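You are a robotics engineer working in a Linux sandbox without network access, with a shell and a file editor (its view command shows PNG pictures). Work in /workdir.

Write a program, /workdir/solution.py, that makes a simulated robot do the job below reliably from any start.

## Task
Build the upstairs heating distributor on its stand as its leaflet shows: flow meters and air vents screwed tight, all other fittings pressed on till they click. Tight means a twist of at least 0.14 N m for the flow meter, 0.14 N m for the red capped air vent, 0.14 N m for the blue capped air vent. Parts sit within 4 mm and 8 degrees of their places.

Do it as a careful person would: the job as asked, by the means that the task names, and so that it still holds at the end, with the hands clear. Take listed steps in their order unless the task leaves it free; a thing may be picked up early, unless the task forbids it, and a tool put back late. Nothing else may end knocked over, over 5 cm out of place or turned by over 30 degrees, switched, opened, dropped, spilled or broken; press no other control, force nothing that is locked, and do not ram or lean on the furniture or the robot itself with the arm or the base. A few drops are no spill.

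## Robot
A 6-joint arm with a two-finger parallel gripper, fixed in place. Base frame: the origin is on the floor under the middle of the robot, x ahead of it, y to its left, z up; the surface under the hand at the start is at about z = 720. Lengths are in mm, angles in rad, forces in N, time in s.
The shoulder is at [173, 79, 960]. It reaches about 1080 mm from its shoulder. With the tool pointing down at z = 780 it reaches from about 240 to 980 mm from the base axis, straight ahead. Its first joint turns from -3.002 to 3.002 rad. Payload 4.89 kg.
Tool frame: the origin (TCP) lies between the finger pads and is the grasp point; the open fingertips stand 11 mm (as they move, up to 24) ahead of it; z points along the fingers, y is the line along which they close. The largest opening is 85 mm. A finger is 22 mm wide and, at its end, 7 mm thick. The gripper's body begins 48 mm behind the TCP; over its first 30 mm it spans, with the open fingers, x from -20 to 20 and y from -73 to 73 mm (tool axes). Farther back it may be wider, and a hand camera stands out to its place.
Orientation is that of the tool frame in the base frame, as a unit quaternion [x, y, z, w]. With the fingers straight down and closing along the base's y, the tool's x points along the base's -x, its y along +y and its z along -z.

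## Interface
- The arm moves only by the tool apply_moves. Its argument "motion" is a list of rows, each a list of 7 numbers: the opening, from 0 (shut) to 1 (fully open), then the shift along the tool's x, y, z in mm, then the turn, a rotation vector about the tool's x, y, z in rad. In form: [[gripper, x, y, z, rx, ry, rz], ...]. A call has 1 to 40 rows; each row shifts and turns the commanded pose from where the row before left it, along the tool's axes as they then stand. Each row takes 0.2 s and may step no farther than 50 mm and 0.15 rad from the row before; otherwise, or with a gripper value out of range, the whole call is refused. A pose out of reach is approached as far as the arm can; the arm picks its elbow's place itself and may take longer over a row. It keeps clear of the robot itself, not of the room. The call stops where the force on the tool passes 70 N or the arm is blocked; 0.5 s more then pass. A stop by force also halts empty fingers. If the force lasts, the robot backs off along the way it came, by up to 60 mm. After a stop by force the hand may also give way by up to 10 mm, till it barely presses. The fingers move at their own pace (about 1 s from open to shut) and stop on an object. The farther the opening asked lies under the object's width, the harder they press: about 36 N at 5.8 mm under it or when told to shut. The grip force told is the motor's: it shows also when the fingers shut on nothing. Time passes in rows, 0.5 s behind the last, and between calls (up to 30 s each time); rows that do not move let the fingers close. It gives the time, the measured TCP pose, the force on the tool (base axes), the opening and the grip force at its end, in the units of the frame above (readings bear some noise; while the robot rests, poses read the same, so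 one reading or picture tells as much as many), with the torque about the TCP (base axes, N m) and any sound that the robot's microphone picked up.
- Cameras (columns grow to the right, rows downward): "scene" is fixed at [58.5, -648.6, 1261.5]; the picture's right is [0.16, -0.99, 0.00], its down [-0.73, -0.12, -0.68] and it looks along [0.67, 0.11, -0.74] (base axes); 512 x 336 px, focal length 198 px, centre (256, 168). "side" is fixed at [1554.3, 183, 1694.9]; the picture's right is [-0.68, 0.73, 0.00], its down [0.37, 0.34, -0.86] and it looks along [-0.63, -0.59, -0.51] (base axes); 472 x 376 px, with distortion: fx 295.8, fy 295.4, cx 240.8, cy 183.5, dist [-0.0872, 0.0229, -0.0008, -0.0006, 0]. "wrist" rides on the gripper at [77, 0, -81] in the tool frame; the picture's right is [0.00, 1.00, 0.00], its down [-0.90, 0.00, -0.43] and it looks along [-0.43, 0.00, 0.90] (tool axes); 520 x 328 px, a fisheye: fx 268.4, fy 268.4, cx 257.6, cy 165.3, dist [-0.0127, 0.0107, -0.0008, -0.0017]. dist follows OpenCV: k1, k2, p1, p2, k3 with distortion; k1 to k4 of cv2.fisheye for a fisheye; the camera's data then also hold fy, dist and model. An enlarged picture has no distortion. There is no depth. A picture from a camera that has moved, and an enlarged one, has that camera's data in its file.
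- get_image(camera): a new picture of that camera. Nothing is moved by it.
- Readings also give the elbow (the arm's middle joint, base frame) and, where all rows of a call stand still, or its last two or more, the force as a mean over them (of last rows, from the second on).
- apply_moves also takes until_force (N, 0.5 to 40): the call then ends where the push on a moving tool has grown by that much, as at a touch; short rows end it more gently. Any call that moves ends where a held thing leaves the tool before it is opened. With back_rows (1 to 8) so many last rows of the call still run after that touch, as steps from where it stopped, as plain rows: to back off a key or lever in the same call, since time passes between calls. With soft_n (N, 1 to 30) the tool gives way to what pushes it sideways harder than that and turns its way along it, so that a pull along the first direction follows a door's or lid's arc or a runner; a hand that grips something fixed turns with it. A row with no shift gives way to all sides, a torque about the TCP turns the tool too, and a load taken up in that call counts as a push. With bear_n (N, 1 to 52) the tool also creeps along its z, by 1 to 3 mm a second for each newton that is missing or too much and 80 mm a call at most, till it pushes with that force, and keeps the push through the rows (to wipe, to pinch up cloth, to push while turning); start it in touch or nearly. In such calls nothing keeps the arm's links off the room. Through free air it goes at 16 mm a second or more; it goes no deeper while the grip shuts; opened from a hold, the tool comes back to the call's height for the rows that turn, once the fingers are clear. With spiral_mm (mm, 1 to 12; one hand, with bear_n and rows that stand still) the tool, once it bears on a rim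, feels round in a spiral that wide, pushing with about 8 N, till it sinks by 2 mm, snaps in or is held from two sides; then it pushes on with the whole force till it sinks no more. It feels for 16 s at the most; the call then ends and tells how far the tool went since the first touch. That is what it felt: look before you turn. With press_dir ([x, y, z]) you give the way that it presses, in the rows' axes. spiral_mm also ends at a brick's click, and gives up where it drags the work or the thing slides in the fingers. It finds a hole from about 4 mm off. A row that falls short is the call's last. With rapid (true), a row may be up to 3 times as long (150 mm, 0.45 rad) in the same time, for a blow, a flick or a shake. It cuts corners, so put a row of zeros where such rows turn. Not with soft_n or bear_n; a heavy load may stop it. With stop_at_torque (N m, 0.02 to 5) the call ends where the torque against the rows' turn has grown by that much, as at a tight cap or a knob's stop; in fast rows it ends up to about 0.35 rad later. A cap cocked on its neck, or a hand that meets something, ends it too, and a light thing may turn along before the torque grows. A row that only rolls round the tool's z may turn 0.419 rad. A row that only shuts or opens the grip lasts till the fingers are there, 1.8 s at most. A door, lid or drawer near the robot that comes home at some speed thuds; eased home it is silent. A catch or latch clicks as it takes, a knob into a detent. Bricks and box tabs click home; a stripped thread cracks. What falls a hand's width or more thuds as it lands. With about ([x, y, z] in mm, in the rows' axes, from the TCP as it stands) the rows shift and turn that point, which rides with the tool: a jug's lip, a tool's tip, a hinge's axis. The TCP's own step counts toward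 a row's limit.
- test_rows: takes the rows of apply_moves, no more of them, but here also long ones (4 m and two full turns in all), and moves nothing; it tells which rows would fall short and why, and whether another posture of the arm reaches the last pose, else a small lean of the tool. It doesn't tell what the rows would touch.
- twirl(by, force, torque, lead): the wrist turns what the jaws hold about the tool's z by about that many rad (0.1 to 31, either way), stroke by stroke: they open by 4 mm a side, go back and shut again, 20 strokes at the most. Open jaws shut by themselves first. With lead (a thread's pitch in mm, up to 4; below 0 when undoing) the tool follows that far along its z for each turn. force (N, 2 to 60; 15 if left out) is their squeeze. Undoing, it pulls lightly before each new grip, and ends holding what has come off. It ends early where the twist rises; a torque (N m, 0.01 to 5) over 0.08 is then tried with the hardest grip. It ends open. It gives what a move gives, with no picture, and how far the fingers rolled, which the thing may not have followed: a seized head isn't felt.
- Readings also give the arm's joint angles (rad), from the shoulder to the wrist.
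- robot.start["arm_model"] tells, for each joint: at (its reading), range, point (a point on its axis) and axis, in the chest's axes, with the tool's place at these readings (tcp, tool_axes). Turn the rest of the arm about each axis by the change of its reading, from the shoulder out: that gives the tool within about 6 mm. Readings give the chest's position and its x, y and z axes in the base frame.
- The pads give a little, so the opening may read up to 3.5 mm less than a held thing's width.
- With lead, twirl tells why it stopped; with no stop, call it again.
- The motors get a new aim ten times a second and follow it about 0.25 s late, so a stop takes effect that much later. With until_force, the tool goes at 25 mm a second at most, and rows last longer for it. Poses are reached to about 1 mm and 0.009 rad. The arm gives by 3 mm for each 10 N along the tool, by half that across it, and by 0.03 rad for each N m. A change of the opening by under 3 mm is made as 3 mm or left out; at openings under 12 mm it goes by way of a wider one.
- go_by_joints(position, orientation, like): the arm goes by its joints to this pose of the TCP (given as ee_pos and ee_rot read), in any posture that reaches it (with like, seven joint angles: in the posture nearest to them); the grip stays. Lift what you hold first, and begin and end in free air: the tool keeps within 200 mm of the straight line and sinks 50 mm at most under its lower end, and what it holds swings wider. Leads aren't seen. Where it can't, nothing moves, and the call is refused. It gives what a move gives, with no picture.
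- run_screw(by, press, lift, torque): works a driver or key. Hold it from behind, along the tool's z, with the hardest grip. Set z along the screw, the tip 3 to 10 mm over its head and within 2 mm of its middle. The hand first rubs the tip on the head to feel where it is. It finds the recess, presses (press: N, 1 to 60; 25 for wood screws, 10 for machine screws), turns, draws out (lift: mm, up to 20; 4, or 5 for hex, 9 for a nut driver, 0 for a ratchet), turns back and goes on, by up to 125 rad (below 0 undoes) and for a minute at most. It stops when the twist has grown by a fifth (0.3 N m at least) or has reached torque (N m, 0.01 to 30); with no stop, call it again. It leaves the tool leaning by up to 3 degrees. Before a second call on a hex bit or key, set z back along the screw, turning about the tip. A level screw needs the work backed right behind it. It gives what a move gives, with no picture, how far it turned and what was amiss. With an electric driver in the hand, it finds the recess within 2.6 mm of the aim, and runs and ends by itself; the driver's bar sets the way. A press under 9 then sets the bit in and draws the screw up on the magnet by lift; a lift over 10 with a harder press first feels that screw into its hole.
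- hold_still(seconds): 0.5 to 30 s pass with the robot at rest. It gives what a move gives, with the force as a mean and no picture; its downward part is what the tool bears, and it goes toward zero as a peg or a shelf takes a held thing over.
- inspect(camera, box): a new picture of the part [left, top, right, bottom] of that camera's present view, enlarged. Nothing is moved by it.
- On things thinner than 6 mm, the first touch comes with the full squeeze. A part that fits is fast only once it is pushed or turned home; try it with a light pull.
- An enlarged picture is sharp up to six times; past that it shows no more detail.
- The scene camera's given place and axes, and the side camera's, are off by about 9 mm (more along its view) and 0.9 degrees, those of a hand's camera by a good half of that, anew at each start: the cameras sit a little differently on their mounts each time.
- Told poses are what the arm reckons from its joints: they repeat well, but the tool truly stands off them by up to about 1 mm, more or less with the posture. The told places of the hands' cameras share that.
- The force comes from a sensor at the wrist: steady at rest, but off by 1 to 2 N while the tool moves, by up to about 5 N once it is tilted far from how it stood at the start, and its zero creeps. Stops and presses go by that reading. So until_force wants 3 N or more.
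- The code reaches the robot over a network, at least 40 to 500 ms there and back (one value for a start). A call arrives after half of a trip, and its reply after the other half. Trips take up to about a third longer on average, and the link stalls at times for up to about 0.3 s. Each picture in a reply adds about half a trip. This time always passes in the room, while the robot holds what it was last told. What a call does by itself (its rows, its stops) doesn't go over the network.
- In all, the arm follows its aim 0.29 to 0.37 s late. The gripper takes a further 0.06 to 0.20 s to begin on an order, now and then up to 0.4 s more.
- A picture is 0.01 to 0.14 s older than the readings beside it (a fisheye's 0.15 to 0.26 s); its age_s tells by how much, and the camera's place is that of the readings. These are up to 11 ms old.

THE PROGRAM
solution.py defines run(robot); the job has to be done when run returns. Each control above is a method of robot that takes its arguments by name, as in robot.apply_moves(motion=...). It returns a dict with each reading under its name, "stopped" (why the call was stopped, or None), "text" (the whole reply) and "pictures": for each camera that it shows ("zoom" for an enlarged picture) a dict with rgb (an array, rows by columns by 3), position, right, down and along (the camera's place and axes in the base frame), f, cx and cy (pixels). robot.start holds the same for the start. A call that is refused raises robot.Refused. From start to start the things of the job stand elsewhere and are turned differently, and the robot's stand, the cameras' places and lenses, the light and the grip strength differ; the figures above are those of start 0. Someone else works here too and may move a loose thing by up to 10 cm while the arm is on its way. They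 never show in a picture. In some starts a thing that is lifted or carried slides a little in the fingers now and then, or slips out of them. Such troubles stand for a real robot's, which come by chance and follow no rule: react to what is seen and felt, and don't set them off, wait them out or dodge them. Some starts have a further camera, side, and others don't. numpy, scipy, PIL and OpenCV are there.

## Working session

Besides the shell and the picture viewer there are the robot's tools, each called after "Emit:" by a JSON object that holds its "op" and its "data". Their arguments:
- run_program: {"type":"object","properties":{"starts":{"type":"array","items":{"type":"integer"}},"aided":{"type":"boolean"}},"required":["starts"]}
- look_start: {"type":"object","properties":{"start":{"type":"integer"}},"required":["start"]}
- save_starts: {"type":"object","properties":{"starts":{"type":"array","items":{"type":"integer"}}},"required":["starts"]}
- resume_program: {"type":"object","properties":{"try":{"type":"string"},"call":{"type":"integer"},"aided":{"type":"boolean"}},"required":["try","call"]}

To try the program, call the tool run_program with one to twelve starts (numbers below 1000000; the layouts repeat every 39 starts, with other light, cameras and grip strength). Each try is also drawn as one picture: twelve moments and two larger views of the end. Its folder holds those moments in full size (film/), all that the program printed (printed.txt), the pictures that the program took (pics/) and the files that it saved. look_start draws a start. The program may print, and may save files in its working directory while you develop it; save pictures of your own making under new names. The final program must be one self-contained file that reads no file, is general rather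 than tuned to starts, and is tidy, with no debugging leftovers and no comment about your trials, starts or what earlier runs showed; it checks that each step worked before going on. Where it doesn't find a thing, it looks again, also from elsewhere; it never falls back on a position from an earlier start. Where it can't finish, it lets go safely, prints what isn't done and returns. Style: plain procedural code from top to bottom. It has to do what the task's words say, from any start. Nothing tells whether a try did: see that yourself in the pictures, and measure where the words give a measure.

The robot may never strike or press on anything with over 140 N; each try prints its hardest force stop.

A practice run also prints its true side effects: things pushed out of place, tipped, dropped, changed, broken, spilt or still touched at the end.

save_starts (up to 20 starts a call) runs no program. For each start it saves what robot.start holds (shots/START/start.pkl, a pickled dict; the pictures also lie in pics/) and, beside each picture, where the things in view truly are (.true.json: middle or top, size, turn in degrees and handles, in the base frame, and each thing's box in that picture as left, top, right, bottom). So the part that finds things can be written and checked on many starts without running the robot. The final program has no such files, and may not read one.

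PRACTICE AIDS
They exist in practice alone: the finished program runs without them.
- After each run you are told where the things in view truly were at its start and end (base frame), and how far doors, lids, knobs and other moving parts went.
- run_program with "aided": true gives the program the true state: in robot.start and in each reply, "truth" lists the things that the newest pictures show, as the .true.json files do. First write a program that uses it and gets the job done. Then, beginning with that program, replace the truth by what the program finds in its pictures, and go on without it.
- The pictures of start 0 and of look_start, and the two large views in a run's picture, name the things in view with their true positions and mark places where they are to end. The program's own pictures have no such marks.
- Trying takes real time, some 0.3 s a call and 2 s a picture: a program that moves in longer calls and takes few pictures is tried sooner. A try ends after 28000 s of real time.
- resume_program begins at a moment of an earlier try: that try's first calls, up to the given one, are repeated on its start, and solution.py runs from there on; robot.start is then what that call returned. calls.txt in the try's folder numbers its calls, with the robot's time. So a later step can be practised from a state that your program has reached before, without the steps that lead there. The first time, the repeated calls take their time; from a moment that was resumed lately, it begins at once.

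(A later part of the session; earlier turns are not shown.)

```bash
cd /workdir && cat src/e_plan.py src/d_motion.py
```

```text
# ------------------------------------------------------------------------------------------------------ planning

# Where the pads can take each family: the pinch's pose (it closes along its y), its width, the spins about the
# part's axis that it allows, how far the fingertips may go past it, and what it costs. Parts go on by a free one.
ALL_ROUND, BOTH_WAYS = np.arange(24) * 15 * DEG, np.array([0, np.pi])
PINCHES = {
    'bar': [(frame(-35, 0, 16), 32, BOTH_WAYS, (4, 12), 0), (frame(-50, 0, 16, roll=np.pi / 2), 32, BOTH_WAYS, (4,), 3)]
           + [(frame(-50, 0, 16, roll=side * roll * DEG), 46, BOTH_WAYS, (5, 9, 13), 3 + (roll - 45) ** 2 / 14)
              for side in (1, -1) for roll in (37, 45, 51, 57, 63)],
    'clip': [(frame(z=14), 55, BOTH_WAYS, (2, 6, 10), 0), (frame(z=18, yaw=np.pi / 2), 20, BOTH_WAYS, (3, 7), 3)],
    'vent': [(frame(z=25), 30, ALL_ROUND, (2, 6, 12), 0), (frame(z=25, roll=np.pi / 2), 50, BOTH_WAYS, (2, 7), 3)],
    'meter': [(frame(z=21), 26, ALL_ROUND, (1,), 0), (frame(z=21), 26, ALL_ROUND, (6,), -1),
              (frame(z=29, roll=np.pi / 2), 58, BOTH_WAYS, (2, 7), 3)],
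    'actuator': [(frame(z=29), 40, ALL_ROUND, (2, 7, 12), 0),
                 (frame(z=25.75, roll=np.pi / 2), 51.5, BOTH_WAYS, (4, 10), 3)],
    'handle': [(frame(z=15), 54, BOTH_WAYS, (-2, 2, 7), 0), (frame(z=9, yaw=np.pi / 2), 19, BOTH_WAYS, (1, 5), 0),
               (frame(z=8, roll=np.pi / 2), 16, BOTH_WAYS, (2, 6), 3)],
    'dial': [(frame(z=21), 37.5, ALL_ROUND, (2, 8), 0), (frame(z=14, roll=np.pi / 2), 28, BOTH_WAYS, (2, 8), 3)],
}
SCREWED = ('vent', 'meter')
STANDOFF = 60
STROKE = np.arange(-15, 166, 15)        # how far a stroke has pushed a fitting; it starts a little short of it


def access_cost(tools, width, spare):
    """What it costs to come down to each pose with the fingers open by some spare, and to leave again."""
    gaps = clearance(tools, width)
    for height in (0, 15, 35, STANDOFF):
        alive = gaps > -1
        if alive.any():
            gaps[alive] = np.minimum(gaps[alive], clearance(backed_off(tools[alive], height), width + spare))
    lean = np.arccos(-tools[:, 2, 2].clip(-1, 1)) / (45 * DEG)
    stretch = ramp(span_of(posture_of(tools)), 760, 813)
    cost = 6 * (1 - ramp(gaps, 0, 12)) ** 2 + 25 * (gaps < 1.5) + lean ** 2 + 2 * stretch ** 2 + 3 * shunned(tools)
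    return np.where(gaps > -1, cost, np.inf)


def pinches_for(kind, pose):
    """The ways to take a part from above at a pose, whatever lies round it.

    Each has the tool's pose in the part's axes as it comes down, and as it holds. The two differ where a bar that
    is free to roll is met aslant, to spare the arm's reach, and then squares itself between the pads.
    """
    grasps, bar = [], family(kind) == 'bar'
    slant = 20 if rolled(pose) else 10 if pose[2, 3] < TOP + 22 else 0
    for pinch, width, spins, depths, extra in PINCHES[family(kind)]:
        leans = np.arange(-slant, slant + 1, 5) * DEG if bar and width == 32 else [0]
        swings = BOTH_WAYS if bar and extra else np.arange(-24, 24) * 7.5 * DEG     # straight between a bar's ports
        spin, swing, depth, lean = (a.ravel() for a in np.meshgrid(spins, swings, depths, leans))
        pads = pinch @ frame(yaw=spin) if bar else frame(yaw=spin) @ pinch
        hand = frame(pitch=swing) @ DOWN @ frame(z=depth - finger_reach(width))
        poses, holds = pads @ frame(roll=lean) @ hand, pads @ hand
        tools = pose @ poses
        tilt = abs(tools[:, 2, 1])
        costs = extra + .25 * (max(depths) - depth) + 25 * tilt ** 2 + 10 * abs(lean) + 30 * lean ** 2
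        usable = (tools[:, 2, 2] < -np.cos(65 * DEG)) & (tilt < (.72 if bar else .55))
        grasps += [SimpleNamespace(pose=poses[i], held=holds[i], width=width, across=width + 30 * abs(lean[i]),
                                   free=not extra, swing=abs(swing[i]), cost=costs[i]) for i in np.flatnonzero(usable)]
    return grasps


def grasps_of(part):
    """The ways to take a part where it is, the cheapest first; none if it lies under something."""
    points = placed(part.pose, (load_points(part.kind) + MIDDLE[part.kind] / 4) / 1.25)
    if family(part.kind) != 'bar' and S.heights[cells_of(points)].max() > points[:, 2].max() - TOP + 15:
        return []
    grasps = pinches_for(part.kind, part.pose)
    for width in {grasp.across for grasp in grasps}:
        alike = [grasp for grasp in grasps if grasp.across == width]
        tools = part.pose @ np.array([grasp.pose for grasp in alike])
        for grasp, wide, narrow in zip(alike, access_cost(tools, width, 16), access_cost(tools, width, 9) + 1.5):
            grasp.cost, grasp.spare = grasp.cost + min(wide, narrow), 16 if wide < narrow else 9
    return sorted((grasp for grasp in grasps if grasp.cost < np.inf), key=lambda grasp: grasp.cost)


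def free_spots(part):
    """Bare places near a part and the stand, away from the table's edges and tall things, and what each costs."""
    site = gap_to(height_map(planned_solids(SEATS)) > 0) < 20
    points, gap = S.grid[::4, ::4], gap_to(~S.bare | site | (S.heights > 0))[::4, ::4]
    reach = distance_out(points)
    cost = (norm(points - middle(part), axis=-1) / 250 + norm(points - S.stand[:3, 3], axis=-1) / 400
            + 8 * (1 - ramp(gap, 20, 80)) ** 2 + ((reach - 780).clip(0) / 60) ** 2 + ((480 - reach).clip(0) / 60) ** 2)
    cost += 5 * (1 - ramp(gap_to(~S.table | (S.clutter > 70))[::4, ::4], 50, 190))
    cost[gap < 32] = np.inf
    spots = []
    while len(spots) < 16 and cost.min() < np.inf:
        spot = points.reshape(-1, 3)[cost.argmin()]
        spots.append((*spot[:2], cost.min()))
        cost[norm(points - spot, axis=-1) < 55] = np.inf
    return np.reshape(spots, (-1, 3))


def next_pitches(kind, pose):
    """The pitch at which a fitting is let go to bring it nearer to upright, and the pitch at which it then settles.

    Where it lies too flat for the hand to make a whole quarter turn, it tips over the rest of the way.
    """
    settled = np.pi / 2 if pose[2, 2] < -.7 else 0
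    return settled + (18 * DEG if settled or (kind == 'clip' and pose[2, 2] < .9) else 0), settled


def onward_cost(kind, goals):
    """What it costs at each of several poses, alike but for place and turn, to take a part for its next move."""
    after, most = resting(kind, 0, 0, 0, next_pitches(kind, goals[0])[0]), 1 if goals[0, 2, 2] > .9 else 61
    costs = [np.full(len(goals), 40.)]
    for grasp in sorted(pinches_for(kind, goals[0]), key=lambda grasp: grasp.cost):
        ends = np.array([goals[0], after]) @ grasp.pose
        lean = np.arccos(-ends[1, 2, 2].clip(-1, 1))
        if len(costs) <= 16 and grasp.free and lean < most * DEG and off_table(ends, grasp.width + 12).all():
            costs.append(access_cost(goals @ grasp.pose, grasp.width, 12) + (lean / (45 * DEG)) ** 2)
    return np.min(costs, 0)


def cheapest(part, grasps, goals, goal_costs, final):
    """The cheapest move of a part to one of the goals by one of the grasps, or None."""
    best = None
    for grasp in grasps:
        bound = best.cost if best else np.inf
        tools = goals @ grasp.held
        hopeful = np.flatnonzero((grasp.cost + goal_costs < bound) & (tools[:, 2, 2] < -np.cos(65 * DEG)))
        if len(hopeful):
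            rolls = abs(posture_of(tools[hopeful])[:, 5] - posture_of(part.pose @ grasp.pose)[5])
            costs = grasp.cost + goal_costs[hopeful] + access_cost(tools[hopeful], grasp.width, 9) + .15 * rolls
            if costs.min() < bound:
                goal = goals[hopeful[costs.argmin()]]
                best = SimpleNamespace(part=part, grasp=grasp, goal=goal, cost=costs.min(), final=final)
    return best


def plan_righting(bar, grasps):
    """The move that brings a rolled bar nearer to upright, or None.

    It is put on the rests so that it sinks upright. Failing that, it is leant on their stops or propped in a free
    cradle, to be taken anew across its corners. A stance is its axis' y and z, its roll, and the roll it settles at.
    """
    on_rests = [(0, 16 + roll / 6, roll, 0) for roll in (0, 10, 20, 28, 35)] + [(-20, 22, 55, 63), (-20, 22, 65, 67)]
    stances = [*product(S.rests, on_rests), *product(map(seat_pose, STEPS[0]), [(0, 36, 45, 47), (0, 36, 52, 47)])]
    side, taken, goals, costs = np.sign(bar.pose[2, 1]), height_map(known_solids(bar)[len(STAND):]), [], []
    for (support, (y, z, *rolls)), half in product(stances, BOTH_WAYS):
        axis = support @ frame(yaw=half) @ frame(0, side * y, z)
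        put, settled = axis @ frame(roll=side * DEG * np.array(rolls)) @ frame(z=-16)
        under = cells_of(placed(put, load_points(bar.kind)))
        if taken[under].max() < support[2, 3] - TOP and S.clutter[under].max() <= 25:
            across = [grasp for grasp in pinches_for(bar.kind, settled) if grasp.width == 46]
            onward = access_cost(settled @ [grasp.pose for grasp in across], 46, 9) + [grasp.cost for grasp in across]
            goals.append(put)
            costs.append(rolls[0] / 7 + (25 + min(*onward, 50) if rolled(settled) else 10))
    return cheapest(bar, grasps, np.reshape(goals, (-1, 4, 4)), np.array(costs), False)


def plan(part, seat=None):
    """A part's next move: onto a seat if it stands upright, else to a free spot, nearer to upright if possible."""
    map_room(part)
    kind, grasps, upright = family(part.kind), grasps_of(part), part.pose[2, 2] > .9
    if seat is not None and (upright or kind == 'bar'):
        spins = {'bar': [0], 'dial': [0], 'clip': BOTH_WAYS, 'handle': BOTH_WAYS}.get(kind, ALL_ROUND)
        most = 1 if kind in SCREWED else 46 if kind == 'bar' else 16
        fitting = [grasp for grasp in grasps if grasp.free and grasp.swing < most * DEG]
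        move = cheapest(part, fitting, seat @ frame(yaw=spins), np.zeros(len(spins)), True)
        if move:
            return move
    if kind == 'bar':
        return plan_righting(part, grasps) if rolled(part.pose) else None
    spots = free_spots(part)
    if not len(spots) or not grasps:
        return None
    x, y, cost = np.repeat(spots, 12, 0).T
    yaw = np.tile(ALL_ROUND[::2], len(spots))
    pitches = next_pitches(part.kind, part.pose)
    options = [(*[resting(part.kind, x, y, yaw, side * pitch) for pitch in pitches], 20 if pitches[1] else 10)
               for side in ((1, -1) if pitches[1] else (1,))]
    if not upright:
        level = placed(part.pose, CORNERS[part.kind])[:, 2].min()
        shifted = frame(x, y, TOP, yaw) @ frame(*-middle(part)[:2], -level) @ part.pose
        options.append((shifted, shifted, 38 if pitches[1] else 28))
    moves = []
    for goals, settled, extra in options:
        if not moves or min(move.cost for move in moves) > extra + cost.min():
            costs = extra + cost + onward_cost(part.kind, settled)
            moves += filter(None, [cheapest(part, grasps, goals, costs, False)])
    return min(moves, key=lambda move: move.cost, default=None)


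def hemmed_in(part):
    """Whether a loose fitting will be hard to take once all that comes before its turn is on the stand."""
    turn = max(index for index, seat in enumerate(SEATS) if seat[0] == part.kind)
    planned = planned_solids(SEATS[:turn])
    if family(part.kind) == 'bar' or gap_to(height_map(planned) > 0)[cells_of(middle(part))] > 80:
        return False
    map_room(part, planned=planned)
    return not any(grasp.cost < (8 if part.pose[2, 2] > .9 else 5) for grasp in grasps_of(part))


def lies_far(part):
    """Whether a loose fitting lies farther off than the hand reaches when it points straight down."""
    return family(part.kind) != 'bar' and distance_out(middle(part)) > 925


def plan_fetching(part):
    """The move that fetches a far fitting by hand, or None if the arm gets no good hold of it."""
    move = plan(part)
    return move if move and move.grasp.cost < 12 else None


def courses_of(part):
    """The ways to push a fitting: where it goes, where the pushing face looks, and how unsure that is.

    What lies on its round side rolls away from an oblique face: it goes about along its axis, or the way it rolls.
    """
    x, y, z = part.pose[:3, 2]
    if abs(z) > .7 or family(part.kind) in ('clip', 'handle'):
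        return np.c_[ALL_ROUND, ALL_ROUND, 0 * ALL_ROUND]
    ways = [(veer, skew, (veer / 20) ** 2 + (skew / 9) ** 2) for veer in (0, 25, -25) for skew in range(-12, 13, 6)]
    ways += [(0, skew, (skew / 9) ** 2) for skew in (20, -20, 28, -28, 36, -36)]
    ways += [(90, 90 + skew, (skew / 25) ** 2) for skew in range(-54, 55, 18)]
    return np.array([(np.arctan2(y, x) + half + course * DEG, np.arctan2(y, x) + half + facing * DEG, doubt)
                     for half in BOTH_WAYS for course, facing, doubt in ways])


def best_stroke(part, starts, ways, costs, width, load=None):
    """The best of several strokes that push a fitting. Each has a start, a way and a cost for each length."""
    centre = middle(part)
    core = centre + .6 * np.r_[[np.zeros(3)], placed(part.pose, CORNERS[part.kind][::5]) - centre]
    core[:, 2] = core[:, 2].clip(level_under([centre])[0] + 8)
    best = SimpleNamespace(cost=np.inf)
    gaps = np.where(within_reach(posture_of(starts)) & (costs.min(1) < 60), 15., -99)
    for length, cost in zip(STROKE, costs.T):
        alive = np.flatnonzero(gaps > 1.5)
        if not len(alive):
            break
        tools, moved = frame(*((length - STROKE[0]) * ways[alive]).T) @ starts[alive], core + length * ways[alive, None]
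        for poses in (tools, backed_off(tools, STANDOFF)):
            gaps[alive] = np.minimum(gaps[alive], clearance(poses, width, load))
        if length >= 30:
            room = np.minimum(room_at(moved).min(1), gap_to(~S.table)[cells_of(moved[:, 0])] - 10)
            gaps[alive[room < 3]] = -99
            totals = (cost[alive] + 6 * (1 - ramp(gaps[alive], 0, 12)) ** 2 + 8 * (1 - ramp(room, 5, 38)) ** 2
                      + 3 * shunned(starts[alive]) + length / 50 + np.where(gaps[alive] > 1.5, 0, np.inf))
            if totals.min() < best.cost:
                index = alive[totals.argmin()]
                best = SimpleNamespace(cost=totals.min(), start=starts[index], way=ways[index], length=length)
    return best


def finger_stroke(part):
    """The best way to push a fitting with the shut fingertips to where it can be taken."""
    courses, centre = courses_of(part), middle(part)
    course, _, doubt = courses[abs(courses[:, 0] - courses[:, 1]) < 15 * DEG].T
    ways = frame(yaw=course)[:, :3, 0]
    behind = centre + ways * (((placed(part.pose, CORNERS[part.kind]) - centre) @ ways.T).min(0)[:, None] - 22)
    leans = [(0, 0), *product(np.arange(8) * np.pi / 4, (15 * DEG, 32 * DEG))]
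    options = list(product(leans, np.arange(4) * np.pi / 2, (4, 15)))
    toward, lean, turn, height = np.array([(*lean, turn, height) for lean, turn, height in options]).T
    tips = frame(0, 0, height + 11 * np.sin(lean), toward, lean) @ frame(yaw=turn - toward)
    hands = tips @ DOWN @ frame(z=-finger_reach(0))
    starts = (frame(*behind[:, :2].T, level_under([centre])[0], course)[:, None] @ hands).reshape(-1, 4, 4)
    map_room()
    blocked = np.min([clearance(backed_off(starts, lift), 0) for lift in (0, 20, STANDOFF)], 0) < 1.5
    map_room(part)
    ends = frame(*(ways[:, None] * STROKE[:, None]).reshape(-1, 3).T) @ part.pose
    onward = onward_cost(part.kind, ends).reshape(len(ways), 1, -1)
    costs = (onward + doubt[:, None, None] + (4 * lean ** 2 + height / 5)[:, None]).reshape(len(starts), -1)
    costs[blocked] = np.inf
    return best_stroke(part, starts, np.repeat(ways, len(hands), 0), costs, 0)


def bar_stroke(part, hold):
    """The best way to draw a fitting nearer with the side of a held bar, whose far end dips down behind it."""
    centre, corners, courses = middle(part), placed(part.pose, CORNERS[part.kind]), courses_of(part)
    courses = courses[np.cos(courses[:, 0] - np.arctan2(*(SHOULDER - centre)[1::-1])) > .25]
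    options = product(courses, (1, -1), (-242, 174), np.array([6, 11, 16, 22]) * DEG, np.array([0, 10, 20, 30]) * DEG)
    course, facing, doubt, side, end, dip, lean = np.array([(*first, *rest) for first, *rest in options]).T
    ways, depths = frame(yaw=course)[:, :3, 0], frame(yaw=facing)[:, :3, 0] @ corners.T
    weights = np.exp(depths.min(1, keepdims=True) - depths)
    contact = weights @ corners[:, :2] / weights.sum(1, keepdims=True)
    gap = 12 + (corners[:, 2].max() - TOP) * np.tan(lean)
    tip = frame(*contact.T, TOP, facing - side * np.pi / 2) @ frame(40 - 65 * dip, -side * gap, 3, 0, dip, -side * lean)
    bar = tip @ frame(y=-16 * side) @ frame(yaw=np.pi * (end < 0)) @ frame(-end)
    too_far = (distance_out(centre + ways[:, None] * STROKE[:, None]) - 945).clip(0)
    costs = (40 * dip ** 2 + 12 * lean ** 2 + doubt)[:, None] + too_far / 5
    return best_stroke(part, bar @ inv(hold), ways, costs, 32, placed(hold, load_points('return bar')))


def plan_raking(bar, part):
    """The best way to take a bar out of its cradles to draw a fitting nearer with it, or None."""
    map_room(bar)
    grasps = {(grasp.held[0, 2].round(2), grasp.held[1, 1].round()): grasp for grasp in grasps_of(bar)[::-1]
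              if grasp.swing < 46 * DEG and grasp.cost < 8}
    map_room(bar, part)
    moves = [SimpleNamespace(part=bar, grasp=grasp, cost=grasp.cost + bar_stroke(part, inv(grasp.held)).cost)
             for grasp in grasps.values()]
    return min((move for move in moves if move.cost < np.inf), key=lambda move: move.cost, default=None)


# -------------------------------------------------------------------------------------------------------- motion

def note(reply, aim=None):
    """Keeps a reply's readings, and the pose that the next rows start from. Raises if the load is gone."""
    S.reply, S.width = reply, reply['width']
    S.heard += ' '.join(line for line in reply['text'].splitlines() if line.startswith('heard'))
    S.tool = frame(*reply['ee_pos'])
    S.tool[:3, :3] = Rotation.from_quat(reply['ee_rot']).as_matrix()
    S.aim = S.tool.copy()
    if aim is not None and not reply['stopped']:
        S.aim[:3, :3] = S.tool[:3, :3] @ Rotation.from_rotvec(turn_between(S.tool, aim).clip(-.007, .007)).as_matrix()
        S.aim[:3, 3] += (aim - S.tool)[:3, 3].clip(-.7, .7)
    if S.held and (S.width < S.opening + 2.5 or 'left the tool' in (reply['stopped'] or '')):
        part, S.held = S.held, None
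        part.pose, part.last_seen = None, S.tool[:3, 3]
        raise RuntimeError(f'the {part.kind} left the fingers')


def follow(poses, **options):
    """Moves the tool through the poses and tells whether something stopped it."""
    for first in range(0, len(poses), 40):
        batch = poses[first:first + 40]
        steps = inv(np.concatenate([[S.aim], batch[:-1]])) @ batch
        turns = Rotation.from_matrix(steps[:, :3, :3]).as_rotvec()
        rows = np.c_[np.full(len(batch), S.opening / 85), steps[:, :3, 3], turns]
        note(S.robot.apply_moves(motion=rows.tolist(), **options), None if 'bear_n' in options else batch[-1])
        if S.reply['stopped'] or hindered():
            return True
    return False


def hindered():
    """Whether the arm's links met something in the last call, or its reach ended."""
    return any(sign in S.reply['text'] for sign in ('leant on', 'blocked', 'out of reach'))


def move_freely(poses):
    """Follows a way through free air. If something is in it, the arm goes back along it a little and raises."""
    way = np.concatenate([[S.aim], poses])
    if follow(poses) or norm((S.tool - poses[-1])[:3, 3]) > 6:
        reached = norm((way - S.tool)[:, :3] * (100, 100, 100, 1), axis=(1, 2)).argmin()
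        follow(in_steps(posture_of(np.concatenate([[S.aim], way[:max(reached, 1)][::-1][:4]])), 47, .14))
        raise RuntimeError('something was in the way of the arm')


def grip(opening):
    S.opening = min(opening, 85)
    follow(S.aim[None])


def sweep(goal):
    """Goes directly to a pose, where nothing can be in the way."""
    move_freely(in_steps(posture_of(np.array([S.aim, goal])), 47, .14))


def travel(goal):
    """Goes to a pose on a way that is clear of all that is mapped; gently if it carries something."""
    S.heading_for = goal
    map_room()
    load = placed(S.hold, load_points(S.held.kind)) if S.held else None
    chain = route(S.aim, goal, max(S.width, S.opening), load)
    if chain is None:
        raise RuntimeError('there is no clear way for the arm')
    move_freely(in_steps(chain, 24 if S.held else 47, .14))


def way_up(tools):
    """The steepest direction along the faces of the pads."""
    closing = tools[..., :3, 1]
    return unit(UP - closing * closing[..., 2:])


def backed_off(tools, distance):
    poses = tools + np.zeros(np.shape(distance) + (1, 1))
    poses[..., :3, 3] += np.asarray(distance)[..., None] * way_up(tools)
    return poses


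def back_off(distance):
    """Rises along the faces of the pads, gently at first, as far as the arm reaches."""
    poses = backed_off(S.aim, np.r_[3, 9, np.arange(20, distance - 5, 20), distance])
    reached = np.logical_and.accumulate(span_of(posture_of(poses)) < 815)
    if reached[0] and follow(poses[reached]) and S.reply['stopped']:
        raise RuntimeError('the hand could not rise')


def height_over(goal):
    return (S.tool - goal)[:3, 3] @ way_up(goal)


def lower(goal, force, careful, beyond=0.):
    """Lowers the tool to a pose and beyond, the last part slowly, till the force grows. Tells how far above it ends."""
    above = (S.aim - goal)[:3, 3] @ way_up(goal)
    heights = np.r_[np.arange(above - 5, careful, -8), np.arange(min(careful, above - 1.5), -beyond, -1.5), -beyond]
    stopped = follow(backed_off(goal, heights), until_force=force)
    if hindered():
        raise RuntimeError('the arm could not go down')
    S.aim = backed_off(goal, height_over(goal) if stopped else -beyond)
    return height_over(goal)


def aiming(eye, target, heading):
    """The tool pose that puts the camera at an eye, looking at a target, with the picture's top toward a heading."""
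    along, heading = np.broadcast_arrays(unit(target - eye), frame(yaw=heading)[..., :3, 0])
    right = unit(np.cross(along, heading))
    pose = frame(np.zeros(along.shape[:-1]))
    pose[..., :3, :] = np.stack([right, np.cross(along, right), along, eye + 0 * along], -1)
    return pose @ inv(LENS)


def picture(half):
    """An enlarged picture of the middle of the wrist camera's view, once the arm has settled."""
    time.sleep(.5)
    box = [258 - half, max(165 - half, 0), 258 + half, min(165 + half, 328)]
    return new_view(S.robot.inspect(camera='wrist', box=box)['pictures']['zoom'])


def view_from(eye, target, heading, half):
    """A view from high over the table; the eye moves toward the robot or away from it as far as the arm needs."""
    inward = unit((SHOULDER - eye) * (1, 1, 0))
    eyes = eye + np.array(sorted(range(-200, 700, 10), key=abs))[:, None, None] * inward
    postures = posture_of(aiming(eyes, target, heading + np.array([0, .2, -.2])).reshape(-1, 4, 4))
    postures[:, 0] = postures[:, 0].clip(*HEADINGS)
    sweep(tool_at(postures[np.argmax(within_reach(postures) & (span_of(postures) < 797))]))
    return picture(half)


def viewpoint(point, distance, like, slant):
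    """The best tool pose to see a point from a distance, at about a slant and turned about like another, or None."""
    slants, sides, headings = np.meshgrid(np.array([0, 13, 25, 38, 50]) * DEG, *[np.arange(16) * np.pi / 8] * 2)
    ways = frame(yaw=sides.ravel(), pitch=slants.ravel())[:, :3, 2]
    tools = aiming(point + distance * ways, point, headings.ravel())
    sight = point + np.linspace(45, distance, 30)[:, None, None] * ways
    cost = (abs(slants.ravel() / DEG - slant) / 15 + Rotation.from_matrix((inv(like) @ tools)[:, :3, :3]).magnitude()
            + .3 * abs(posture_of(tools)[:, 5] - posture_of(like)[5]) + 4 * (1 - ramp(room_at(sight).min(0), 0, 25)))
    gaps = clearance(tools, 85)
    cost += 4 * (1 - ramp(gaps, 8, 30)) + 99 * (gaps < 8) + ramp(span_of(posture_of(tools)), 770, 813)
    cost += 2 * shunned(tools)
    return tools[cost.argmin()] if cost.min() < 99 else None


def look_at(point, distance, half, like=None, slant=25):
    """A close view of a point, from farther off if the hand has no room."""
    S.opening = 85
    map_room()
    for farther in (0, 60, 120, 200):
        tool = viewpoint(point, distance + farther, S.aim if like is None else like, slant)
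        if tool is not None:
            travel(tool)
            view = picture(half)
            bare = bare_table(view, S.grid) & S.table & (S.clutter < 70)
            S.clutter[bare], S.bare[bare] = 0, True
            return view
    raise RuntimeError('the camera gets no close view')
```

```bash
cd /workdir && cat src/a_model.py src/b_space.py
```

```text
"""Builds the upstairs heating distributor on its stand, in the order of its leaflet.

The wrist camera surveys the table, finds the stand, the bars and the fittings and maps what stands in the way.
A fitting that lies on its side is first stood up on a free spot. It is then taken from above and pressed on
till it clicks, or screwed on till it is tight. What lies out of reach is raked in with the return bar, what is
hemmed in is pushed clear, and what is dropped or moved is looked for again.

Lengths are in mm; poses are 4 x 4 matrices in the base frame.
"""
import time
from itertools import combinations, product
from types import SimpleNamespace

import cv2
import numpy as np
from scipy.optimize import least_squares
from scipy.spatial.transform import Rotation

S = SimpleNamespace()       # the robot, its last readings and all that is known about the table
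TOP = 720.                  # height of the table
UP = np.array([0., 0., 1.])
DEG = np.pi / 180
inv = np.linalg.inv
norm = np.linalg.norm


# ---------------------------------------------------------------------------------------------- poses and shapes

def frame(x=0., y=0., z=0., yaw=0., pitch=0., roll=0.):
    """A pose, or an array of poses if the arguments are arrays."""
    x, y, z, yaw, pitch, roll = np.broadcast_arrays(x, y, z, yaw, pitch, roll)
    turns = Rotation.from_euler('ZYX', np.stack([yaw, pitch, roll], -1).reshape(-1, 3))
    pose = np.zeros(x.shape + (4, 4))
    pose[..., :3, :3] = turns.as_matrix().reshape(x.shape + (3, 3))
    pose[..., :, 3] = np.stack([x, y, z, np.ones(x.shape)], -1)
    return pose


def placed(pose, points):
    """Points given in a pose's own axes, brought into the axes that the pose is given in."""
    return np.asarray(points, float) @ np.swapaxes(pose[..., :3, :3], -1, -2) + pose[..., None, :3, 3]


def unit(vector):
    return vector / norm(vector, axis=-1, keepdims=True)


def ramp(value, low, high):
    return np.clip((value - low) / (high - low), 0, 1)


def turn_between(a, b):
    return Rotation.from_matrix(a[:3, :3].T @ b[:3, :3]).as_rotvec()


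# A shape is a list of convex solids, each one given as its corners and its paint.
GREEN, RED, BLUE, BRASS, WHITE, GREY, BLACK, ANY = range(8)


def block(xs, ys, zs, paint):
    return np.array(list(product(xs, ys, zs)), float), paint


def drum(radius, zs, paint, x=0.):
    rim = np.arange(24) * 15 * DEG
    return np.array([(x + radius * np.cos(a), radius * np.sin(a), z) for z in zs for a in rim]), paint


def rod(xs, radius, sides, turn):
    """A brass prism along a bar's axis."""
    rim = np.arange(sides) * 2 * np.pi / sides + turn
    return np.array([(x, radius * np.cos(a), 16 + radius * np.sin(a)) for x in xs for a in rim]), BRASS


def stand_shape():
    shape = [block((-180, 180), (-80, 80), (0, 12), BRASS),
             block((-35, 35), (4.75, 19.25), (12, 12.3), RED), block((-35, 35), (-78.25, -63.75), (12, 12.3), BLUE),
             block((-177, -133), (-66, -52), (12, 12.3), WHITE)]
    for side in (-1, 1):
        shape += [block((103 * side, 129 * side), (-75, 75), (12, 15), ANY),
                  block((105 * side, 125 * side), (-67.5, -22.5), (15, 57), ANY),
                  block((105 * side, 125 * side), (22.5, 67.5), (15, 89), ANY)]
    return shape


def bar_shape(paint, stud):
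    """A bar. Its first eight solids are the rings and studs of its ports."""
    shape = [drum(13, (32, 34), paint, x) for x in PORTS] + [drum(stud, (34, 46), BRASS, x) for x in PORTS]
    shape += [block((-125, 125), (-16, 16), (0, 32), ANY)]
    shape += [rod(xs, 17.3, 8, np.pi / 8) for xs in ((-242, -139), (139, 174))]
    shape += [rod(xs, 20.5, 6, 0) for xs in ((-139, -126), (126, 139))]
    return shape + [drum(6, (32, 46), BRASS, x) for x in (VENT_X, DIAL_X, HANDLE_X)]


def bar_as_seen(kind):
    """A bar's shape with the outlets under it and the stripes on its sides."""
    return (SHAPES[kind] + [drum(9, (-12, 0), BRASS, x) for x in PORTS]
            + [block((-92.5, 92.5), (16 * side, 16.3 * side), (10.5, 21.5), SHAPES[kind][0][1]) for side in (-1, 1)])


def vent_shape(paint):
    return [drum(13, (0, 13.5), BRASS), drum(15, (13.5, 31), BRASS), drum(15, (31, 39), paint),
            drum(14.5, (39, 43), BRASS), drum(7.5, (43, 50), paint)]


def dial_shape(paint):
    return [drum(12, (0, 14), ANY), drum(18.75, (14, 27.5), paint), drum(17, (27.5, 28), WHITE)]


def handle_shape(paint):
    wing = ((11, 3), (27, 8.4), (27, 22.2), (22, 24), (11, 16))
    wings = [(np.array([(x, y * side, z) for x in (-4.5, 4.5) for y, z in wing]), paint) for side in (-1, 1)]
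    return [block((-9.5, 9.5), (-11, 11), (0, 16), paint)] + wings


# The stand's x runs from the valve ends to the vents, its y from the return bar to the flow bar. A bar's origin
# is under the middle of its tube. A fitting's origin is the middle of its foot, and its z is up once it is on;
# a dial's x runs along its needle.
PORTS, VENT_X, DIAL_X, HANDLE_X = (-75, -25, 25, 75), 157, -156, -210
STAND = stand_shape()
SHAPES = {
    'flow bar': bar_shape(RED, 6.2),
    'return bar': bar_shape(BLUE, 7.5),
    'clip': [block((-10, 10), (-27.5, 27.5), (17, 23), BLACK), block((-10, 10), (-27.5, -23), (0, 17), BLACK),
             block((-10, 10), (23, 27.5), (0, 17), BLACK)],
    'red vent': vent_shape(RED),
    'blue vent': vent_shape(BLUE),
    'meter': [drum(12.5, (0, 13.5), BRASS), drum(13, (13.5, 30), RED), drum(7, (30, 58), ANY)],
    'actuator': [drum(19.5, (0, 13.5), GREY), drum(20, (13.5, 47), WHITE), drum(18, (47, 49), WHITE),
                 drum(6.5, (49, 51.5), BLUE), drum(19.5, (0, .2), WHITE), drum(8, (0, .1), ANY)],
    'red handle': handle_shape(RED),
    'blue handle': handle_shape(BLUE),
    'red dial': dial_shape(RED),
    'blue dial': dial_shape(BLUE),
}
CORNERS = {kind: np.vstack([corners for corners, _ in shape]) for kind, shape in SHAPES.items()}
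MIDDLE = {kind: (corners.min(0) + corners.max(0)) / 2 for kind, corners in CORNERS.items()}

# The leaflet's steps. Each seat is: what goes there, on which bar (or on the stand), and its pose there.
STEPS = [
    [('flow bar', None, frame(0, 45, 62)), ('return bar', None, frame(0, -45, 29.5))],
    [('clip', bar, frame(x, 0, 16.5)) for bar in ('return bar', 'flow bar') for x in (-114.3, 114.3)],
    [('blue vent', 'return bar', frame(VENT_X, 0, 34)), ('red vent', 'flow bar', frame(VENT_X, 0, 34))]
    + [('meter', 'flow bar', frame(x, 0, 34)) for x in PORTS],
    [('actuator', 'return bar', frame(x, 0, 34)) for x in PORTS],
    [('blue handle', 'return bar', frame(HANDLE_X, 0, 34, np.pi / 2)),
     ('red handle', 'flow bar', frame(HANDLE_X, 0, 34, np.pi / 2)),
     ('blue dial', 'return bar', frame(DIAL_X, 0, 34, 131 * DEG)),
     ('red dial', 'flow bar', frame(DIAL_X, 0, 34, 131 * DEG))],
]
SEATS = [seat for step in STEPS for seat in step]


def family(kind):
    return kind.split()[-1]


def resting(kind, x, y, yaw, pitch, level=TOP):
    """The pose of a part that rests on a level with its middle over x, y, pitched about its own y."""
    pose = frame(yaw=yaw, pitch=pitch)
    pose[..., :3, 3] -= placed(pose, [MIDDLE[kind]])[..., 0, :]
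    pose[..., 0, 3] += x
    pose[..., 1, 3] += y
    pose[..., 2, 3] += level - placed(pose, CORNERS[kind])[..., 2].min(-1)
    return pose


def levelled(pose):
    """The level pose at the same place whose x has the same heading."""
    return frame(*pose[:3, 3], np.arctan2(pose[1, 0], pose[0, 0]))


def rolled(pose):
    """Whether a bar at this pose has rolled over."""
    return pose[2, 2] < .92


def middle(part):
    return placed(part.pose, [MIDDLE[part.kind]])[0]


def distance_out(points):
    """How far each point is from the arm's first axis."""
    return norm((points - SHOULDER)[..., :2], axis=-1)


def level_under(points):
    """The height of the table, or of the stand's board, under each point."""
    return TOP + 12 * (abs(placed(inv(S.stand), points)[..., :2]) < (180, 80)).all(-1)


def loose_parts():
    return [part for part in S.parts if not part.fitted and part.pose is not None]


def seat_pose(seat):
    """Where a seat is, by the measured pose of its bar once that lies on the stand."""
    _, carrier, pose = seat
    for bar, (_, _, on_stand) in zip(S.parts, STEPS[0]):
        if bar.kind == carrier:
            return (bar.pose if bar.fitted else S.stand @ on_stand) @ pose
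    return S.stand @ pose


def is_filled(seat):
    return any(part.fitted and norm((part.pose - seat_pose(seat))[:3, 3]) < 10 for part in S.parts)


def solids_of(shape, pose):
    return [(placed(pose, corners), paint) for corners, paint in shape]


def top_of(solid):
    return solid[0][:, 2].max()


def known_solids(*but):
    """The stand and the parts whose places are known, but for some, in the base frame."""
    solids = solids_of(STAND, S.stand)
    for part in S.parts:
        if part.pose is not None and not any(part is other for other in (S.held, *but)):
            solids += solids_of(SHAPES[part.kind], part.pose)
    return solids


def planned_solids(seats):
    return [solid for seat in seats for solid in solids_of(SHAPES[seat[0]], seat_pose(seat))]


def finger_reach(width):
    """How far the fingertips stand ahead of the TCP at an opening."""
    return np.sqrt(57.5 ** 2 - (width / 2 - 5.5) ** 2) - 33


def hand_shape(width):
    """What the wrist camera sees of the hand, in the tool's axes."""
    tip, pad = finger_reach(width), width / 2
    shape = [block((-21, 21), (-38, 38), (-62, -48), ANY), drum(39, (-100, -60), ANY)]
    for side in (-1, 1):
        shape += [block((-11.5, 11.5), (side * pad, side * (pad + 9)), (tip - 38, tip), ANY),
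                  block((-14, 14), (side * pad, side * (pad + 33)), (tip - 60, tip - 36), ANY),
                  (np.array([(x, side * y, z) for x in (-21, 21) for y, z in
                             ((pad, tip - 38), (pad + 15, tip - 40), (35, -64), (8, -64))]), ANY)]
    return shape


# ------------------------------------------------------------------------------------------- arm and free space

SHOULDER = np.array([60., 0., 960.])
UPPER_ARM, FOREARM, WRIST_ASIDE, WRIST_AHEAD, HAND = 425, 392, 134, 100, 242
DOWN = frame(pitch=np.pi)
LENS = frame(77, 0, -81.5, np.pi / 2, 0, -25.476 * DEG)     # the wrist camera in the tool's axes
CELL = 2.5
HEADINGS = (-1.83, 1.3)                                     # beyond these the arm meets the robot's own mast
LEVELS = np.r_[0:300:4, 300:420:10]
LEVEL_AT = np.searchsorted(LEVELS, np.arange(420), 'right') - 1


def posture_of(tool):
    """The arm's heading, the reach and rise of the forearm's end, and the wrist's pitch, tilt and roll."""
    x, y, z = np.moveaxis(tool[..., :3, 3] - HAND * tool[..., :3, 2] - SHOULDER, -1, 0)
    reach = np.sqrt(np.maximum(x ** 2 + y ** 2 - WRIST_ASIDE ** 2, 1))
    heading = np.arctan2(y, x) - np.arctan2(WRIST_ASIDE, reach)
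    turn = inv(frame(yaw=heading)) @ tool
    pitch, tilt = np.arctan2(-turn[..., 0, 2], -turn[..., 2, 2]), np.arcsin(turn[..., 1, 2].clip(-1, 1))
    roll = np.arctan2(turn[..., 1, 0], turn[..., 1, 1])
    reach, rise = reach - WRIST_AHEAD * np.cos(pitch), z + WRIST_AHEAD * np.sin(pitch)
    return np.stack([heading, reach, rise, pitch, tilt, roll], -1)


def tool_at(posture):
    heading, reach, rise, pitch, tilt, roll = np.moveaxis(posture, -1, 0)
    return (frame(*SHOULDER, heading) @ frame(reach, WRIST_ASIDE, rise, 0, pitch) @ frame(WRIST_AHEAD, roll=tilt)
            @ DOWN @ frame(z=HAND, yaw=roll))


def span_of(posture):
    return np.hypot(posture[..., 1], posture[..., 2])


def within_reach(posture):
    """Whether the arm can take a posture, clear of its own column and with the hand off the forearm."""
    heading, reach, rise, pitch, tilt, roll = np.moveaxis(posture, -1, 0)
    clear = reach > np.interp(rise, (-120, 0, 150, 250), (400, 250, 250, 150))
    clear &= tilt / DEG > -55 - 13 * np.sin(roll - 65 * DEG) ** 2
    return (clear & (span_of(posture) < 813) & (np.maximum(abs(pitch), tilt) < 68 * DEG)
            & (heading == heading.clip(*HEADINGS)) & (abs(roll) < 2.95))


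def arm_balls(posture):
    """Balls that cover the links from the upper arm to the wrist: their middles and radii."""
    heading, reach, rise = np.moveaxis(posture[..., :3], -1, 0)
    span = span_of(posture).clip(100, UPPER_ARM + FOREARM)
    slope = np.arctan2(rise, reach) + np.arccos((span ** 2 + UPPER_ARM ** 2 - FOREARM ** 2) / (2 * span * UPPER_ARM))
    elbow = UPPER_ARM * np.stack([np.cos(slope), 0 * slope, np.sin(slope)], -1)[..., None, :]
    wrist = np.stack([reach, 0 * reach, rise], -1)[..., None, :]
    aside, share = np.array([0, 1., 0]), np.linspace(0, 1, 13)[:, None]
    middles = [elbow * (.4 + .6 * share) + 138 * aside, elbow * share[11:] + 138 * aside, elbow + 70 * aside,
               elbow + 1.07 * (wrist - elbow) * share + 7 * aside, wrist + 170 * share[3::3] * aside]
    radii = np.repeat([58, 90, 70, 66, 50], [13, 2, 1, 13, 4])
    return placed(frame(*SHOULDER, heading), np.concatenate(middles, -2)), radii


def hand_balls(width):
    """Balls that cover the hand at an opening, in the tool's axes. The first eight are the fingertips' corners."""
    tip, pad = finger_reach(width), width / 2
    finger = [(10.5, pad + y, tip - .5, 0) for y in (.5, 6.5)]
    finger += [(x, pad + 4, tip - z, 4) for x in (2.5, 7) for z in (4, 12, 20, 28)]
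    finger += [(5, pad + 7, tip - 37, 9), (6, pad + 24, tip - 49, 10.5), (12, pad + 4, tip - 48, 9), (11, 12, -58, 10),
               (11, 30, -58, 10), (4, 49 + width / 12, -58, 16), (4, 46 + width / 12, -78, 16)]
    body = [(27 * np.cos(a), 27 * np.sin(a), -72, 13) for a in np.arange(8) * np.pi / 4]
    body += [(0, 0, -z, 42) for z in (102, 135, 170)] + [(0, 0, -205, 48), (0, 0, -HAND, 52), (0, 0, -280, 48)]
    body += [(85, 0, -88, 26), (55, 0, -97, 20), (-42, 0, -67, 15), (-42, 0, -93, 15)]
    return np.array([(x * i, y * j, z, r) for x, y, z, r in finger for i in (-1, 1) for j in (-1, 1)] + body)


def load_points(kind):
    """Points round a part, in its own axes."""
    low, high = CORNERS[kind].min(0), CORNERS[kind].max(0)
    return np.array(list(product(*[np.linspace(a, b, int((b - a) / 18) + 2) for a, b in zip(low, high)])))


def lay_grid():
    """Lays the maps' grid over the table, round the stand."""
    S.map_pose = S.stand @ frame(-650, -450)
    x, y = np.meshgrid(np.arange(0, 1400, CELL), np.arange(0, 950, CELL))
    S.grid = placed(S.map_pose, np.dstack([x, y, 0 * x]))
    S.clutter, S.leaflets, S.heights = np.zeros(x.shape, np.float32), np.zeros(x.shape, np.float32), None


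def on_map(points):
    return (points[..., :2] - S.map_pose[:2, 3]) @ S.map_pose[:2, :2] / CELL


def cells_of(points):
    """Row and column of the maps under each point."""
    cells = np.rint(on_map(points)).astype(int)
    return cells[..., 1].clip(0, S.grid.shape[0] - 1), cells[..., 0].clip(0, S.grid.shape[1] - 1)


def fill(image, points, value):
    hull = cv2.convexHull(np.round(np.clip(points, -9000, 9000) * 16).astype(np.int32))
    cv2.fillConvexPoly(image, hull, value, cv2.LINE_8, 4)


def height_map(solids):
    heights = np.zeros_like(S.clutter)
    for corners, _ in sorted(solids, key=top_of):
        fill(heights, on_map(corners), corners[:, 2].max() - TOP)
    return heights


def gap_to(mask):
    """Each cell's distance from a mask."""
    return CELL * cv2.distanceTransform((~mask).astype(np.uint8), cv2.DIST_L2, 5).clip(0, 400)


def map_room(*but, planned=()):
    """Works out, level by level, how far each point over the table is from all that stands on it, but some parts."""
    heights = np.max([S.clutter, S.leaflets, height_map([*known_solids(*but), *planned])], 0)
    if np.array_equal(heights, S.heights):
        return
    S.heights, S.room = heights, np.zeros((len(LEVELS),) + heights.shape, np.uint8)
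    aside, top = np.full(heights.shape, 999, np.float32), np.zeros_like(heights)
    for index, level in enumerate(LEVELS):
        beside = gap_to(heights > level)
        below = np.sqrt(aside ** 2 + (level - top).clip(0) ** 2)
        aside, top = np.where(beside <= below, beside, aside), np.where(beside <= below, level + np.float32(2), top)
        S.room[index] = np.minimum(2 * np.minimum(beside, below), 255)


def room_at(points):
    height = points[..., 2] - TOP
    room = S.room[(LEVEL_AT[height.clip(0, 419).astype(int)],) + cells_of(points)] / 2
    return np.maximum(room, height - S.heights.max())


def off_table(tools, width):
    """Whether the hand stays off the table at each pose; the fingertips may come closest."""
    hand = hand_balls(width)
    heights = placed(tools, hand[:, :3])[..., 2] - TOP - hand[:, 3]
    return (heights.min(-1) > 2.5) & (heights[..., 40:].min(-1) > 6)


def clearance(tools, width, load=None):
    """How far the arm, the hand and a load stay from all else at each pose; -99 where the arm can't be."""
    posture, hand = posture_of(tools), hand_balls(width)
    links, radii = arm_balls(posture)
    middles = placed(tools, hand[:, :3])
    own_column = distance_out(middles) - hand[:, 3] - 230
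    gaps = [room_at(links) - radii, links[..., 2] - TOP - radii - 10, own_column,
            room_at(middles) - hand[:, 3], (middles[..., 2] - TOP - hand[:, 3])[..., 40:]]
    if load is not None:
        gaps.append(room_at(placed(tools, load)))
    return np.where(within_reach(posture) & off_table(tools, width), np.concatenate(gaps, -1).min(-1), -99)


def shunned(tools):
    """For each pose, how many setbacks there were at about that place with the tool turned about like that."""
    return sum((norm((tools - pose)[:, :2, 3], axis=1) < 30) & (norm((tools - pose)[:, :3, :3], axis=(1, 2)) < .45)
               for pose in S.setbacks)


def in_steps(postures, shift, turn):
    """Tool poses along a chain of postures, in steps no longer than the given shift and turn."""
    poses = []
    for a, b in zip(postures, postures[1:]):
        probe = tool_at(np.linspace(a, b, 13))
        shifts = norm(np.diff(probe[:, :3, 3], axis=0), axis=1)
        turns = Rotation.from_matrix((inv(probe[:-1]) @ probe[1:])[:, :3, :3]).magnitude()
        count = int(12 * max(shifts.max() / shift, turns.max() / turn)) + 1
        poses.append(tool_at(np.linspace(a, b, count + 1)[1:]))
    return np.concatenate(poses)


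def route(start, goal, width, load):
    """The lowest chain of postures from one pose to another that keeps well clear of everything, or None.

    The empty hand rises first and sinks last; a load is raised only over as much of the way as it has to be.
    """
    ends = posture_of(np.array([start, goal]))
    best, chosen = -np.inf, None
    stretches = [(0, 1)] if load is None else [(.5,), (.25, .75), (0, 1)]
    for lift, shares in [(0, ()), *product((0, 30, 60, 100, 150, 210, 280, 360), stretches)]:
        raised = ends[0] + np.outer(shares, ends[1] - ends[0])
        raised[:, 2] = min(ends[:, 2].max() + lift, 520)
        raised[:, 1] = np.minimum(raised[:, 1], np.sqrt(808 ** 2 - raised[:, 2] ** 2))
        chain = np.array([ends[0], *raised, ends[1]])
        poses = np.concatenate([[start], in_steps(chain, 12, .07)])
        gaps = clearance(poses, width, load)
        lowest = placed(poses, hand_balls(width)[:8, :3] if load is None else load)[..., 2].min(-1) - TOP
        gaps = np.minimum(gaps, lowest - 12)
        away = [norm(poses[:, :3, 3] - poses[end, :3, 3], axis=1) for end in (0, -1)]
        wanted = np.minimum(18, np.minimum(gaps[0] + away[0] / 5, gaps[-1] + away[1] / 5) - 3)
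        least = np.clip(min(gaps[0], gaps[-1]) - 2, -3, 3)
        if (gaps - wanted).min() > best and (gaps > np.minimum(wanted, least)).all():
            best, chosen = (gaps - wanted).min(), chain
        if best >= 0:
            break
    return chosen
```

```bash
cd /workdir && cat dev/tv.py | head -50; cat dev/harness.py | head -80; grep -h -i "leant\|blocked" runs/048_start*/printed.txt runs/048_start*/calls.txt | cut -c1-260 | head -20; ls runs/048_start7817 | head -20
```

```text
# compact trace: tv.py folder [from] [to]
import sys,re
a=int(sys.argv[2]) if len(sys.argv)>2 else 0; b=int(sys.argv[3]) if len(sys.argv)>3 else 1e9; n=0; out=''
for l in open(sys.argv[1]+'/trace.txt'):
    l=re.sub(r' +',' ',l.rstrip()); m=re.match(r'(\d+) (\S+)',l)
    if m: n=int(m[1])
    if not a<=n<=b: continue
    l=re.sub(r' hardest press of base, trunk or arm so far: \d+ N| stops so far: \d+','',l).replace('stopped in row 3: it sank and bears again, or is held from two sides; the commanded pose is now the measured one','SANK').replace('truth-belief ','').replace('[ ','[').replace(' ]',']')
    if l.startswith('==='): out+='\n='+l[14:].split(' cpu')[0]
    elif l.startswith('---'): out+=f'\n  {n} '+re.sub(r' -?[\d.]+\]',']',l[9:]).replace('cost ','c').replace('swing ','sw')
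    elif l.startswith('!!!'): out+=f'\n  {n} '+l
    elif l.startswith(' recheck'): out+=(f' | rc{n} '+('' if 'True' in l else 'FALSE ')+(l.split(':')[-1] if 'truth' not in l else '')) if ('False' in l or '-v' in sys.argv) else ''
    elif l.startswith(' above'): out+=' ^'+l[7:]
    elif l.startswith(' bar'): out+='\n '+l[:4]+l[4:9]+l[l.index('['):].split(' yaw')[0]
    elif m:
        if 'bring/picture' in l and 'no truth' not in l: out+=' | hand'+l.split(':')[-1].replace(' vs ','/')
        if 'take/grip' in l: out+=' w'+l.split(' w ')[1]
        if 'heard' in l: out+=' '+l[l.index('heard'):][:40]
        if 'left' in l.split(' w ')[-1] : out+=f' [{n} {m[2]} LEFT]'
        if 'lead' in l: out+=f'\n     {n} twirl z'+re.search(r'([\d.]+)\] F',l)[1]+l.split(' w ')[1][:230]
        if 'spiral' in l: out+=' spiral'+l.split(' w ')[1].replace('the tool went since the first touch:','')
print(out)


# ===== dev harness
import pickle, base64, zlib, os, sys, traceback
np.set_printoptions(precision=1, suppress=True, linewidth=200)
LOG = []; TRACE = open('trace.txt', 'w')
def tr(*a): print(*a, file=TRACE, flush=True)
PLAIN = ('hardest press of base, trunk or arm so far','stops so far','t','ee_pos','ee_rot','ft_force','torque','width','finger_force','joint angles','elbow','chest position','chest axes','mean force',"joints allow a turn about the tool's z of")
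DROP = {}
def bars_only(start):
    rng = np.random.default_rng(int(abs(start['ee_pos'][0]) * 10) + int(OPT.get('seed', 0)))
    DROP.update([[('flow bar', rng.integers(5, 13)), ('return bar', rng.integers(5, 11))][int(rng.random() < .6)]])
    globals()['assemble'] = lambda: all([fill_seat(s) for s in SEATS[:2]])
def raking_only(n=8):
    def assemble():
        clear_site(); [fill_seat(s) for s in SEATS[:2]]
        persist(draw_in, lambda: S.parts[1].fitted and not mislaid() and not any(map(lies_far, loose_parts())), n); checkpoint()
    globals()['assemble'] = assemble
def fumbling(start, steps=(0, 1, 4)):
    rng = np.random.default_rng(int(abs(start['ee_pos'][0]) * 10) + int(OPT.get('seed', 0)))
    STEPS[:] = [STEPS[i] for i in steps]; used = {s[0] for step in STEPS for s in step}
    far, hemmed, plain = lies_far, hemmed_in, bring
    def fumble(goal):
        part = S.held
        if family(part.kind) != 'bar' and not getattr(part, 'fumbled', 0) and goal[2, 3] > TOP + 30:
            part.fumbled = 1; map_room()
            for _ in range(40):
                pose = backed_off(S.aim, rng.uniform(10, 70)) @ frame(pitch=rng.choice([-1, 1]) * rng.uniform(.5, 1.1))
                if clearance(in_steps(posture_of(np.array([S.aim, pose])), 12, .07), 85).min() > 8:
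                    sweep(pose); tr('!!! TEST DROP'); grip(85)
        return plain(goal)
    globals().update(lies_far=lambda p: p.kind in used and far(p), hemmed_in=lambda p: p.kind in used and hemmed(p), bring=fumble)
class Spy:
    def __init__(s, robot): s.r, s.start, s.Refused, s.n = robot, robot.start, robot.Refused, OPT.get('call', 0)
    def __getattr__(s, name):
        def call(**kw):
            fell = name == 'apply_moves' and DROP and S.held and S.held.kind in DROP and len(kw) == 1 and len(kw['motion']) > 1
            if fell:
                k = DROP[S.held.kind]; DROP[S.held.kind] -= len(kw['motion']); fell = k < len(kw['motion'])
            if fell:
                del DROP[S.held.kind]; kw['motion'] = [row if i < k else [.6] + row[1:] for i, row in enumerate((kw['motion'] + [[0] * 7] * 3)[:k + 3])]
            r = getattr(s.r, name)(**kw); s.n += 1
            if fell: r['stopped'] = 'left the tool'; tr('!!! TEST DROP', k)
            who = [f.name for f in traceback.extract_stack()[:-1] if f.name not in ('follow','move_freely','call','run','_run','assemble','fill_seat','carry_out','wrapped','persist','<lambda>','advance','move_part') and f.filename.endswith('solution.py')]
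            who = '/'.join(who[-3:])
            if 'truth' in r: S.truth = r['truth']
            if name == 'inspect':
                p = r['pictures']['zoom']
                state = dict(tool=S.tool, width=S.width, held=S.held and S.held.kind, hold=getattr(S, 'hold', None), fix=S.mount_fix, tint=S.tint, stand=getattr(S, 'stand', None), parts=[(q.kind, q.pose, q.fitted) for q in S.parts])
                LOG.append((s.n, who, {k: v for k, v in p.items() if k != 'rgb'}, cv2.imencode('.png', np.ascontiguousarray(p['rgb'], np.uint8))[1], r.get('truth'), state))
                tr(s.n, who, 'picture', truth_of(S.held.kind, S.tool @ S.hold, True) if S.held else '')
            elif 't' in r:
                extra = ['STOP' if 'changed by as much' in l else l[:260] for l in r['text'].split('\n') if l.split(':')[0] not in PLAIN and l]
                tr(s.n, who, len(kw.get('motion', [])), {k: v for k, v in kw.items() if k not in ('motion', 'press_dir')} or '', 't', r['t'], r['ee_pos'], 'F', r['ft_force'], 'T', r['torque'], 'w', r['width'], *extra)
            return r
        return call
NAMES = {'clip':'saddle clip','meter':'flow meter','red vent':'red capped air vent','blue vent':'blue capped air vent','actuator':'valve actuator','red dial':'red dial thermometer','blue dial':'blue dial thermometer'}
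def truth_of(kind, pose, tool=False):
    c = placed(pose, [MIDDLE[kind]])[0]
    tt = [x for x in getattr(S, 'truth', []) if x['name'] == NAMES.get(kind, kind) or ('handle' in kind and 'handle' in x['name'] and kind.split()[0] in x['name'])]
    if not tt: return f'{kind}: no truth'
    x = min(tt, key=lambda x: norm(c - x['centre'])); e = x['centre'] - c
    ax = pose[:3, 2] if abs(pose[2, 2]) < .7 else pose[:3, 0]
    return f"{kind}: truth-belief {e @ S.tool[:3, :3] if tool else e} yaw {x['yaw']} vs {np.degrees(np.arctan2(ax[1], ax[0])):.0f} tilt {x['tilt']} vs {np.degrees(np.arccos(pose[2, 2].clip(-1, 1))):.0f}"
def wrap(name, after=None, before=None):
    f = globals()[name]
    def wrapped(*a, **k):
        if before: before(*a)
        r = f(*a, **k)
        if after: after(r, *a)
        return r
    globals()[name] = wrapped
def state():
    d = {k: v for k, v in vars(S).items() if k not in ('robot', 'room', 'heights', 'grid', 'leaflets', 'reply', 'truth', 'filled', 'views')}
    d['clutter'] = S.clutter.round().astype(np.uint16)
    return zlib.compress(pickle.dumps(d))
def checkpoint(*a): open(f'state_{S.robot.n:04d}.bin', 'wb').write(state()); tr('=== checkpoint', S.robot.n, a[0][0] if a else '', 'cpu', round(time.process_time()), 'wall', round(time.time() - T0))
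wrap('fill_seat', before=checkpoint)
wrap('recheck', after=lambda r, part, *a: tr('   recheck', r is not None, truth_of(part.kind, part.pose) if part.pose is not None else None))
wrap('measure_bar', after=lambda r, bar, seat: bar.pose is not None and tr('   bar', r, (inv(S.stand) @ bar.pose)[:3, 3], truth_of(bar.kind, bar.pose)))
calls.txt
film
film.png
log.pkl
pics
printed.txt
solution.py
state_0067.bin
state_0083.bin
state_0099.bin
state_0111.bin
state_0139.bin
state_0143.bin
state_0155.bin
state_0183.bin
state_0187.bin
state_0191.bin
state_0203.bin
state_0226.bin
state_0230.bin
```

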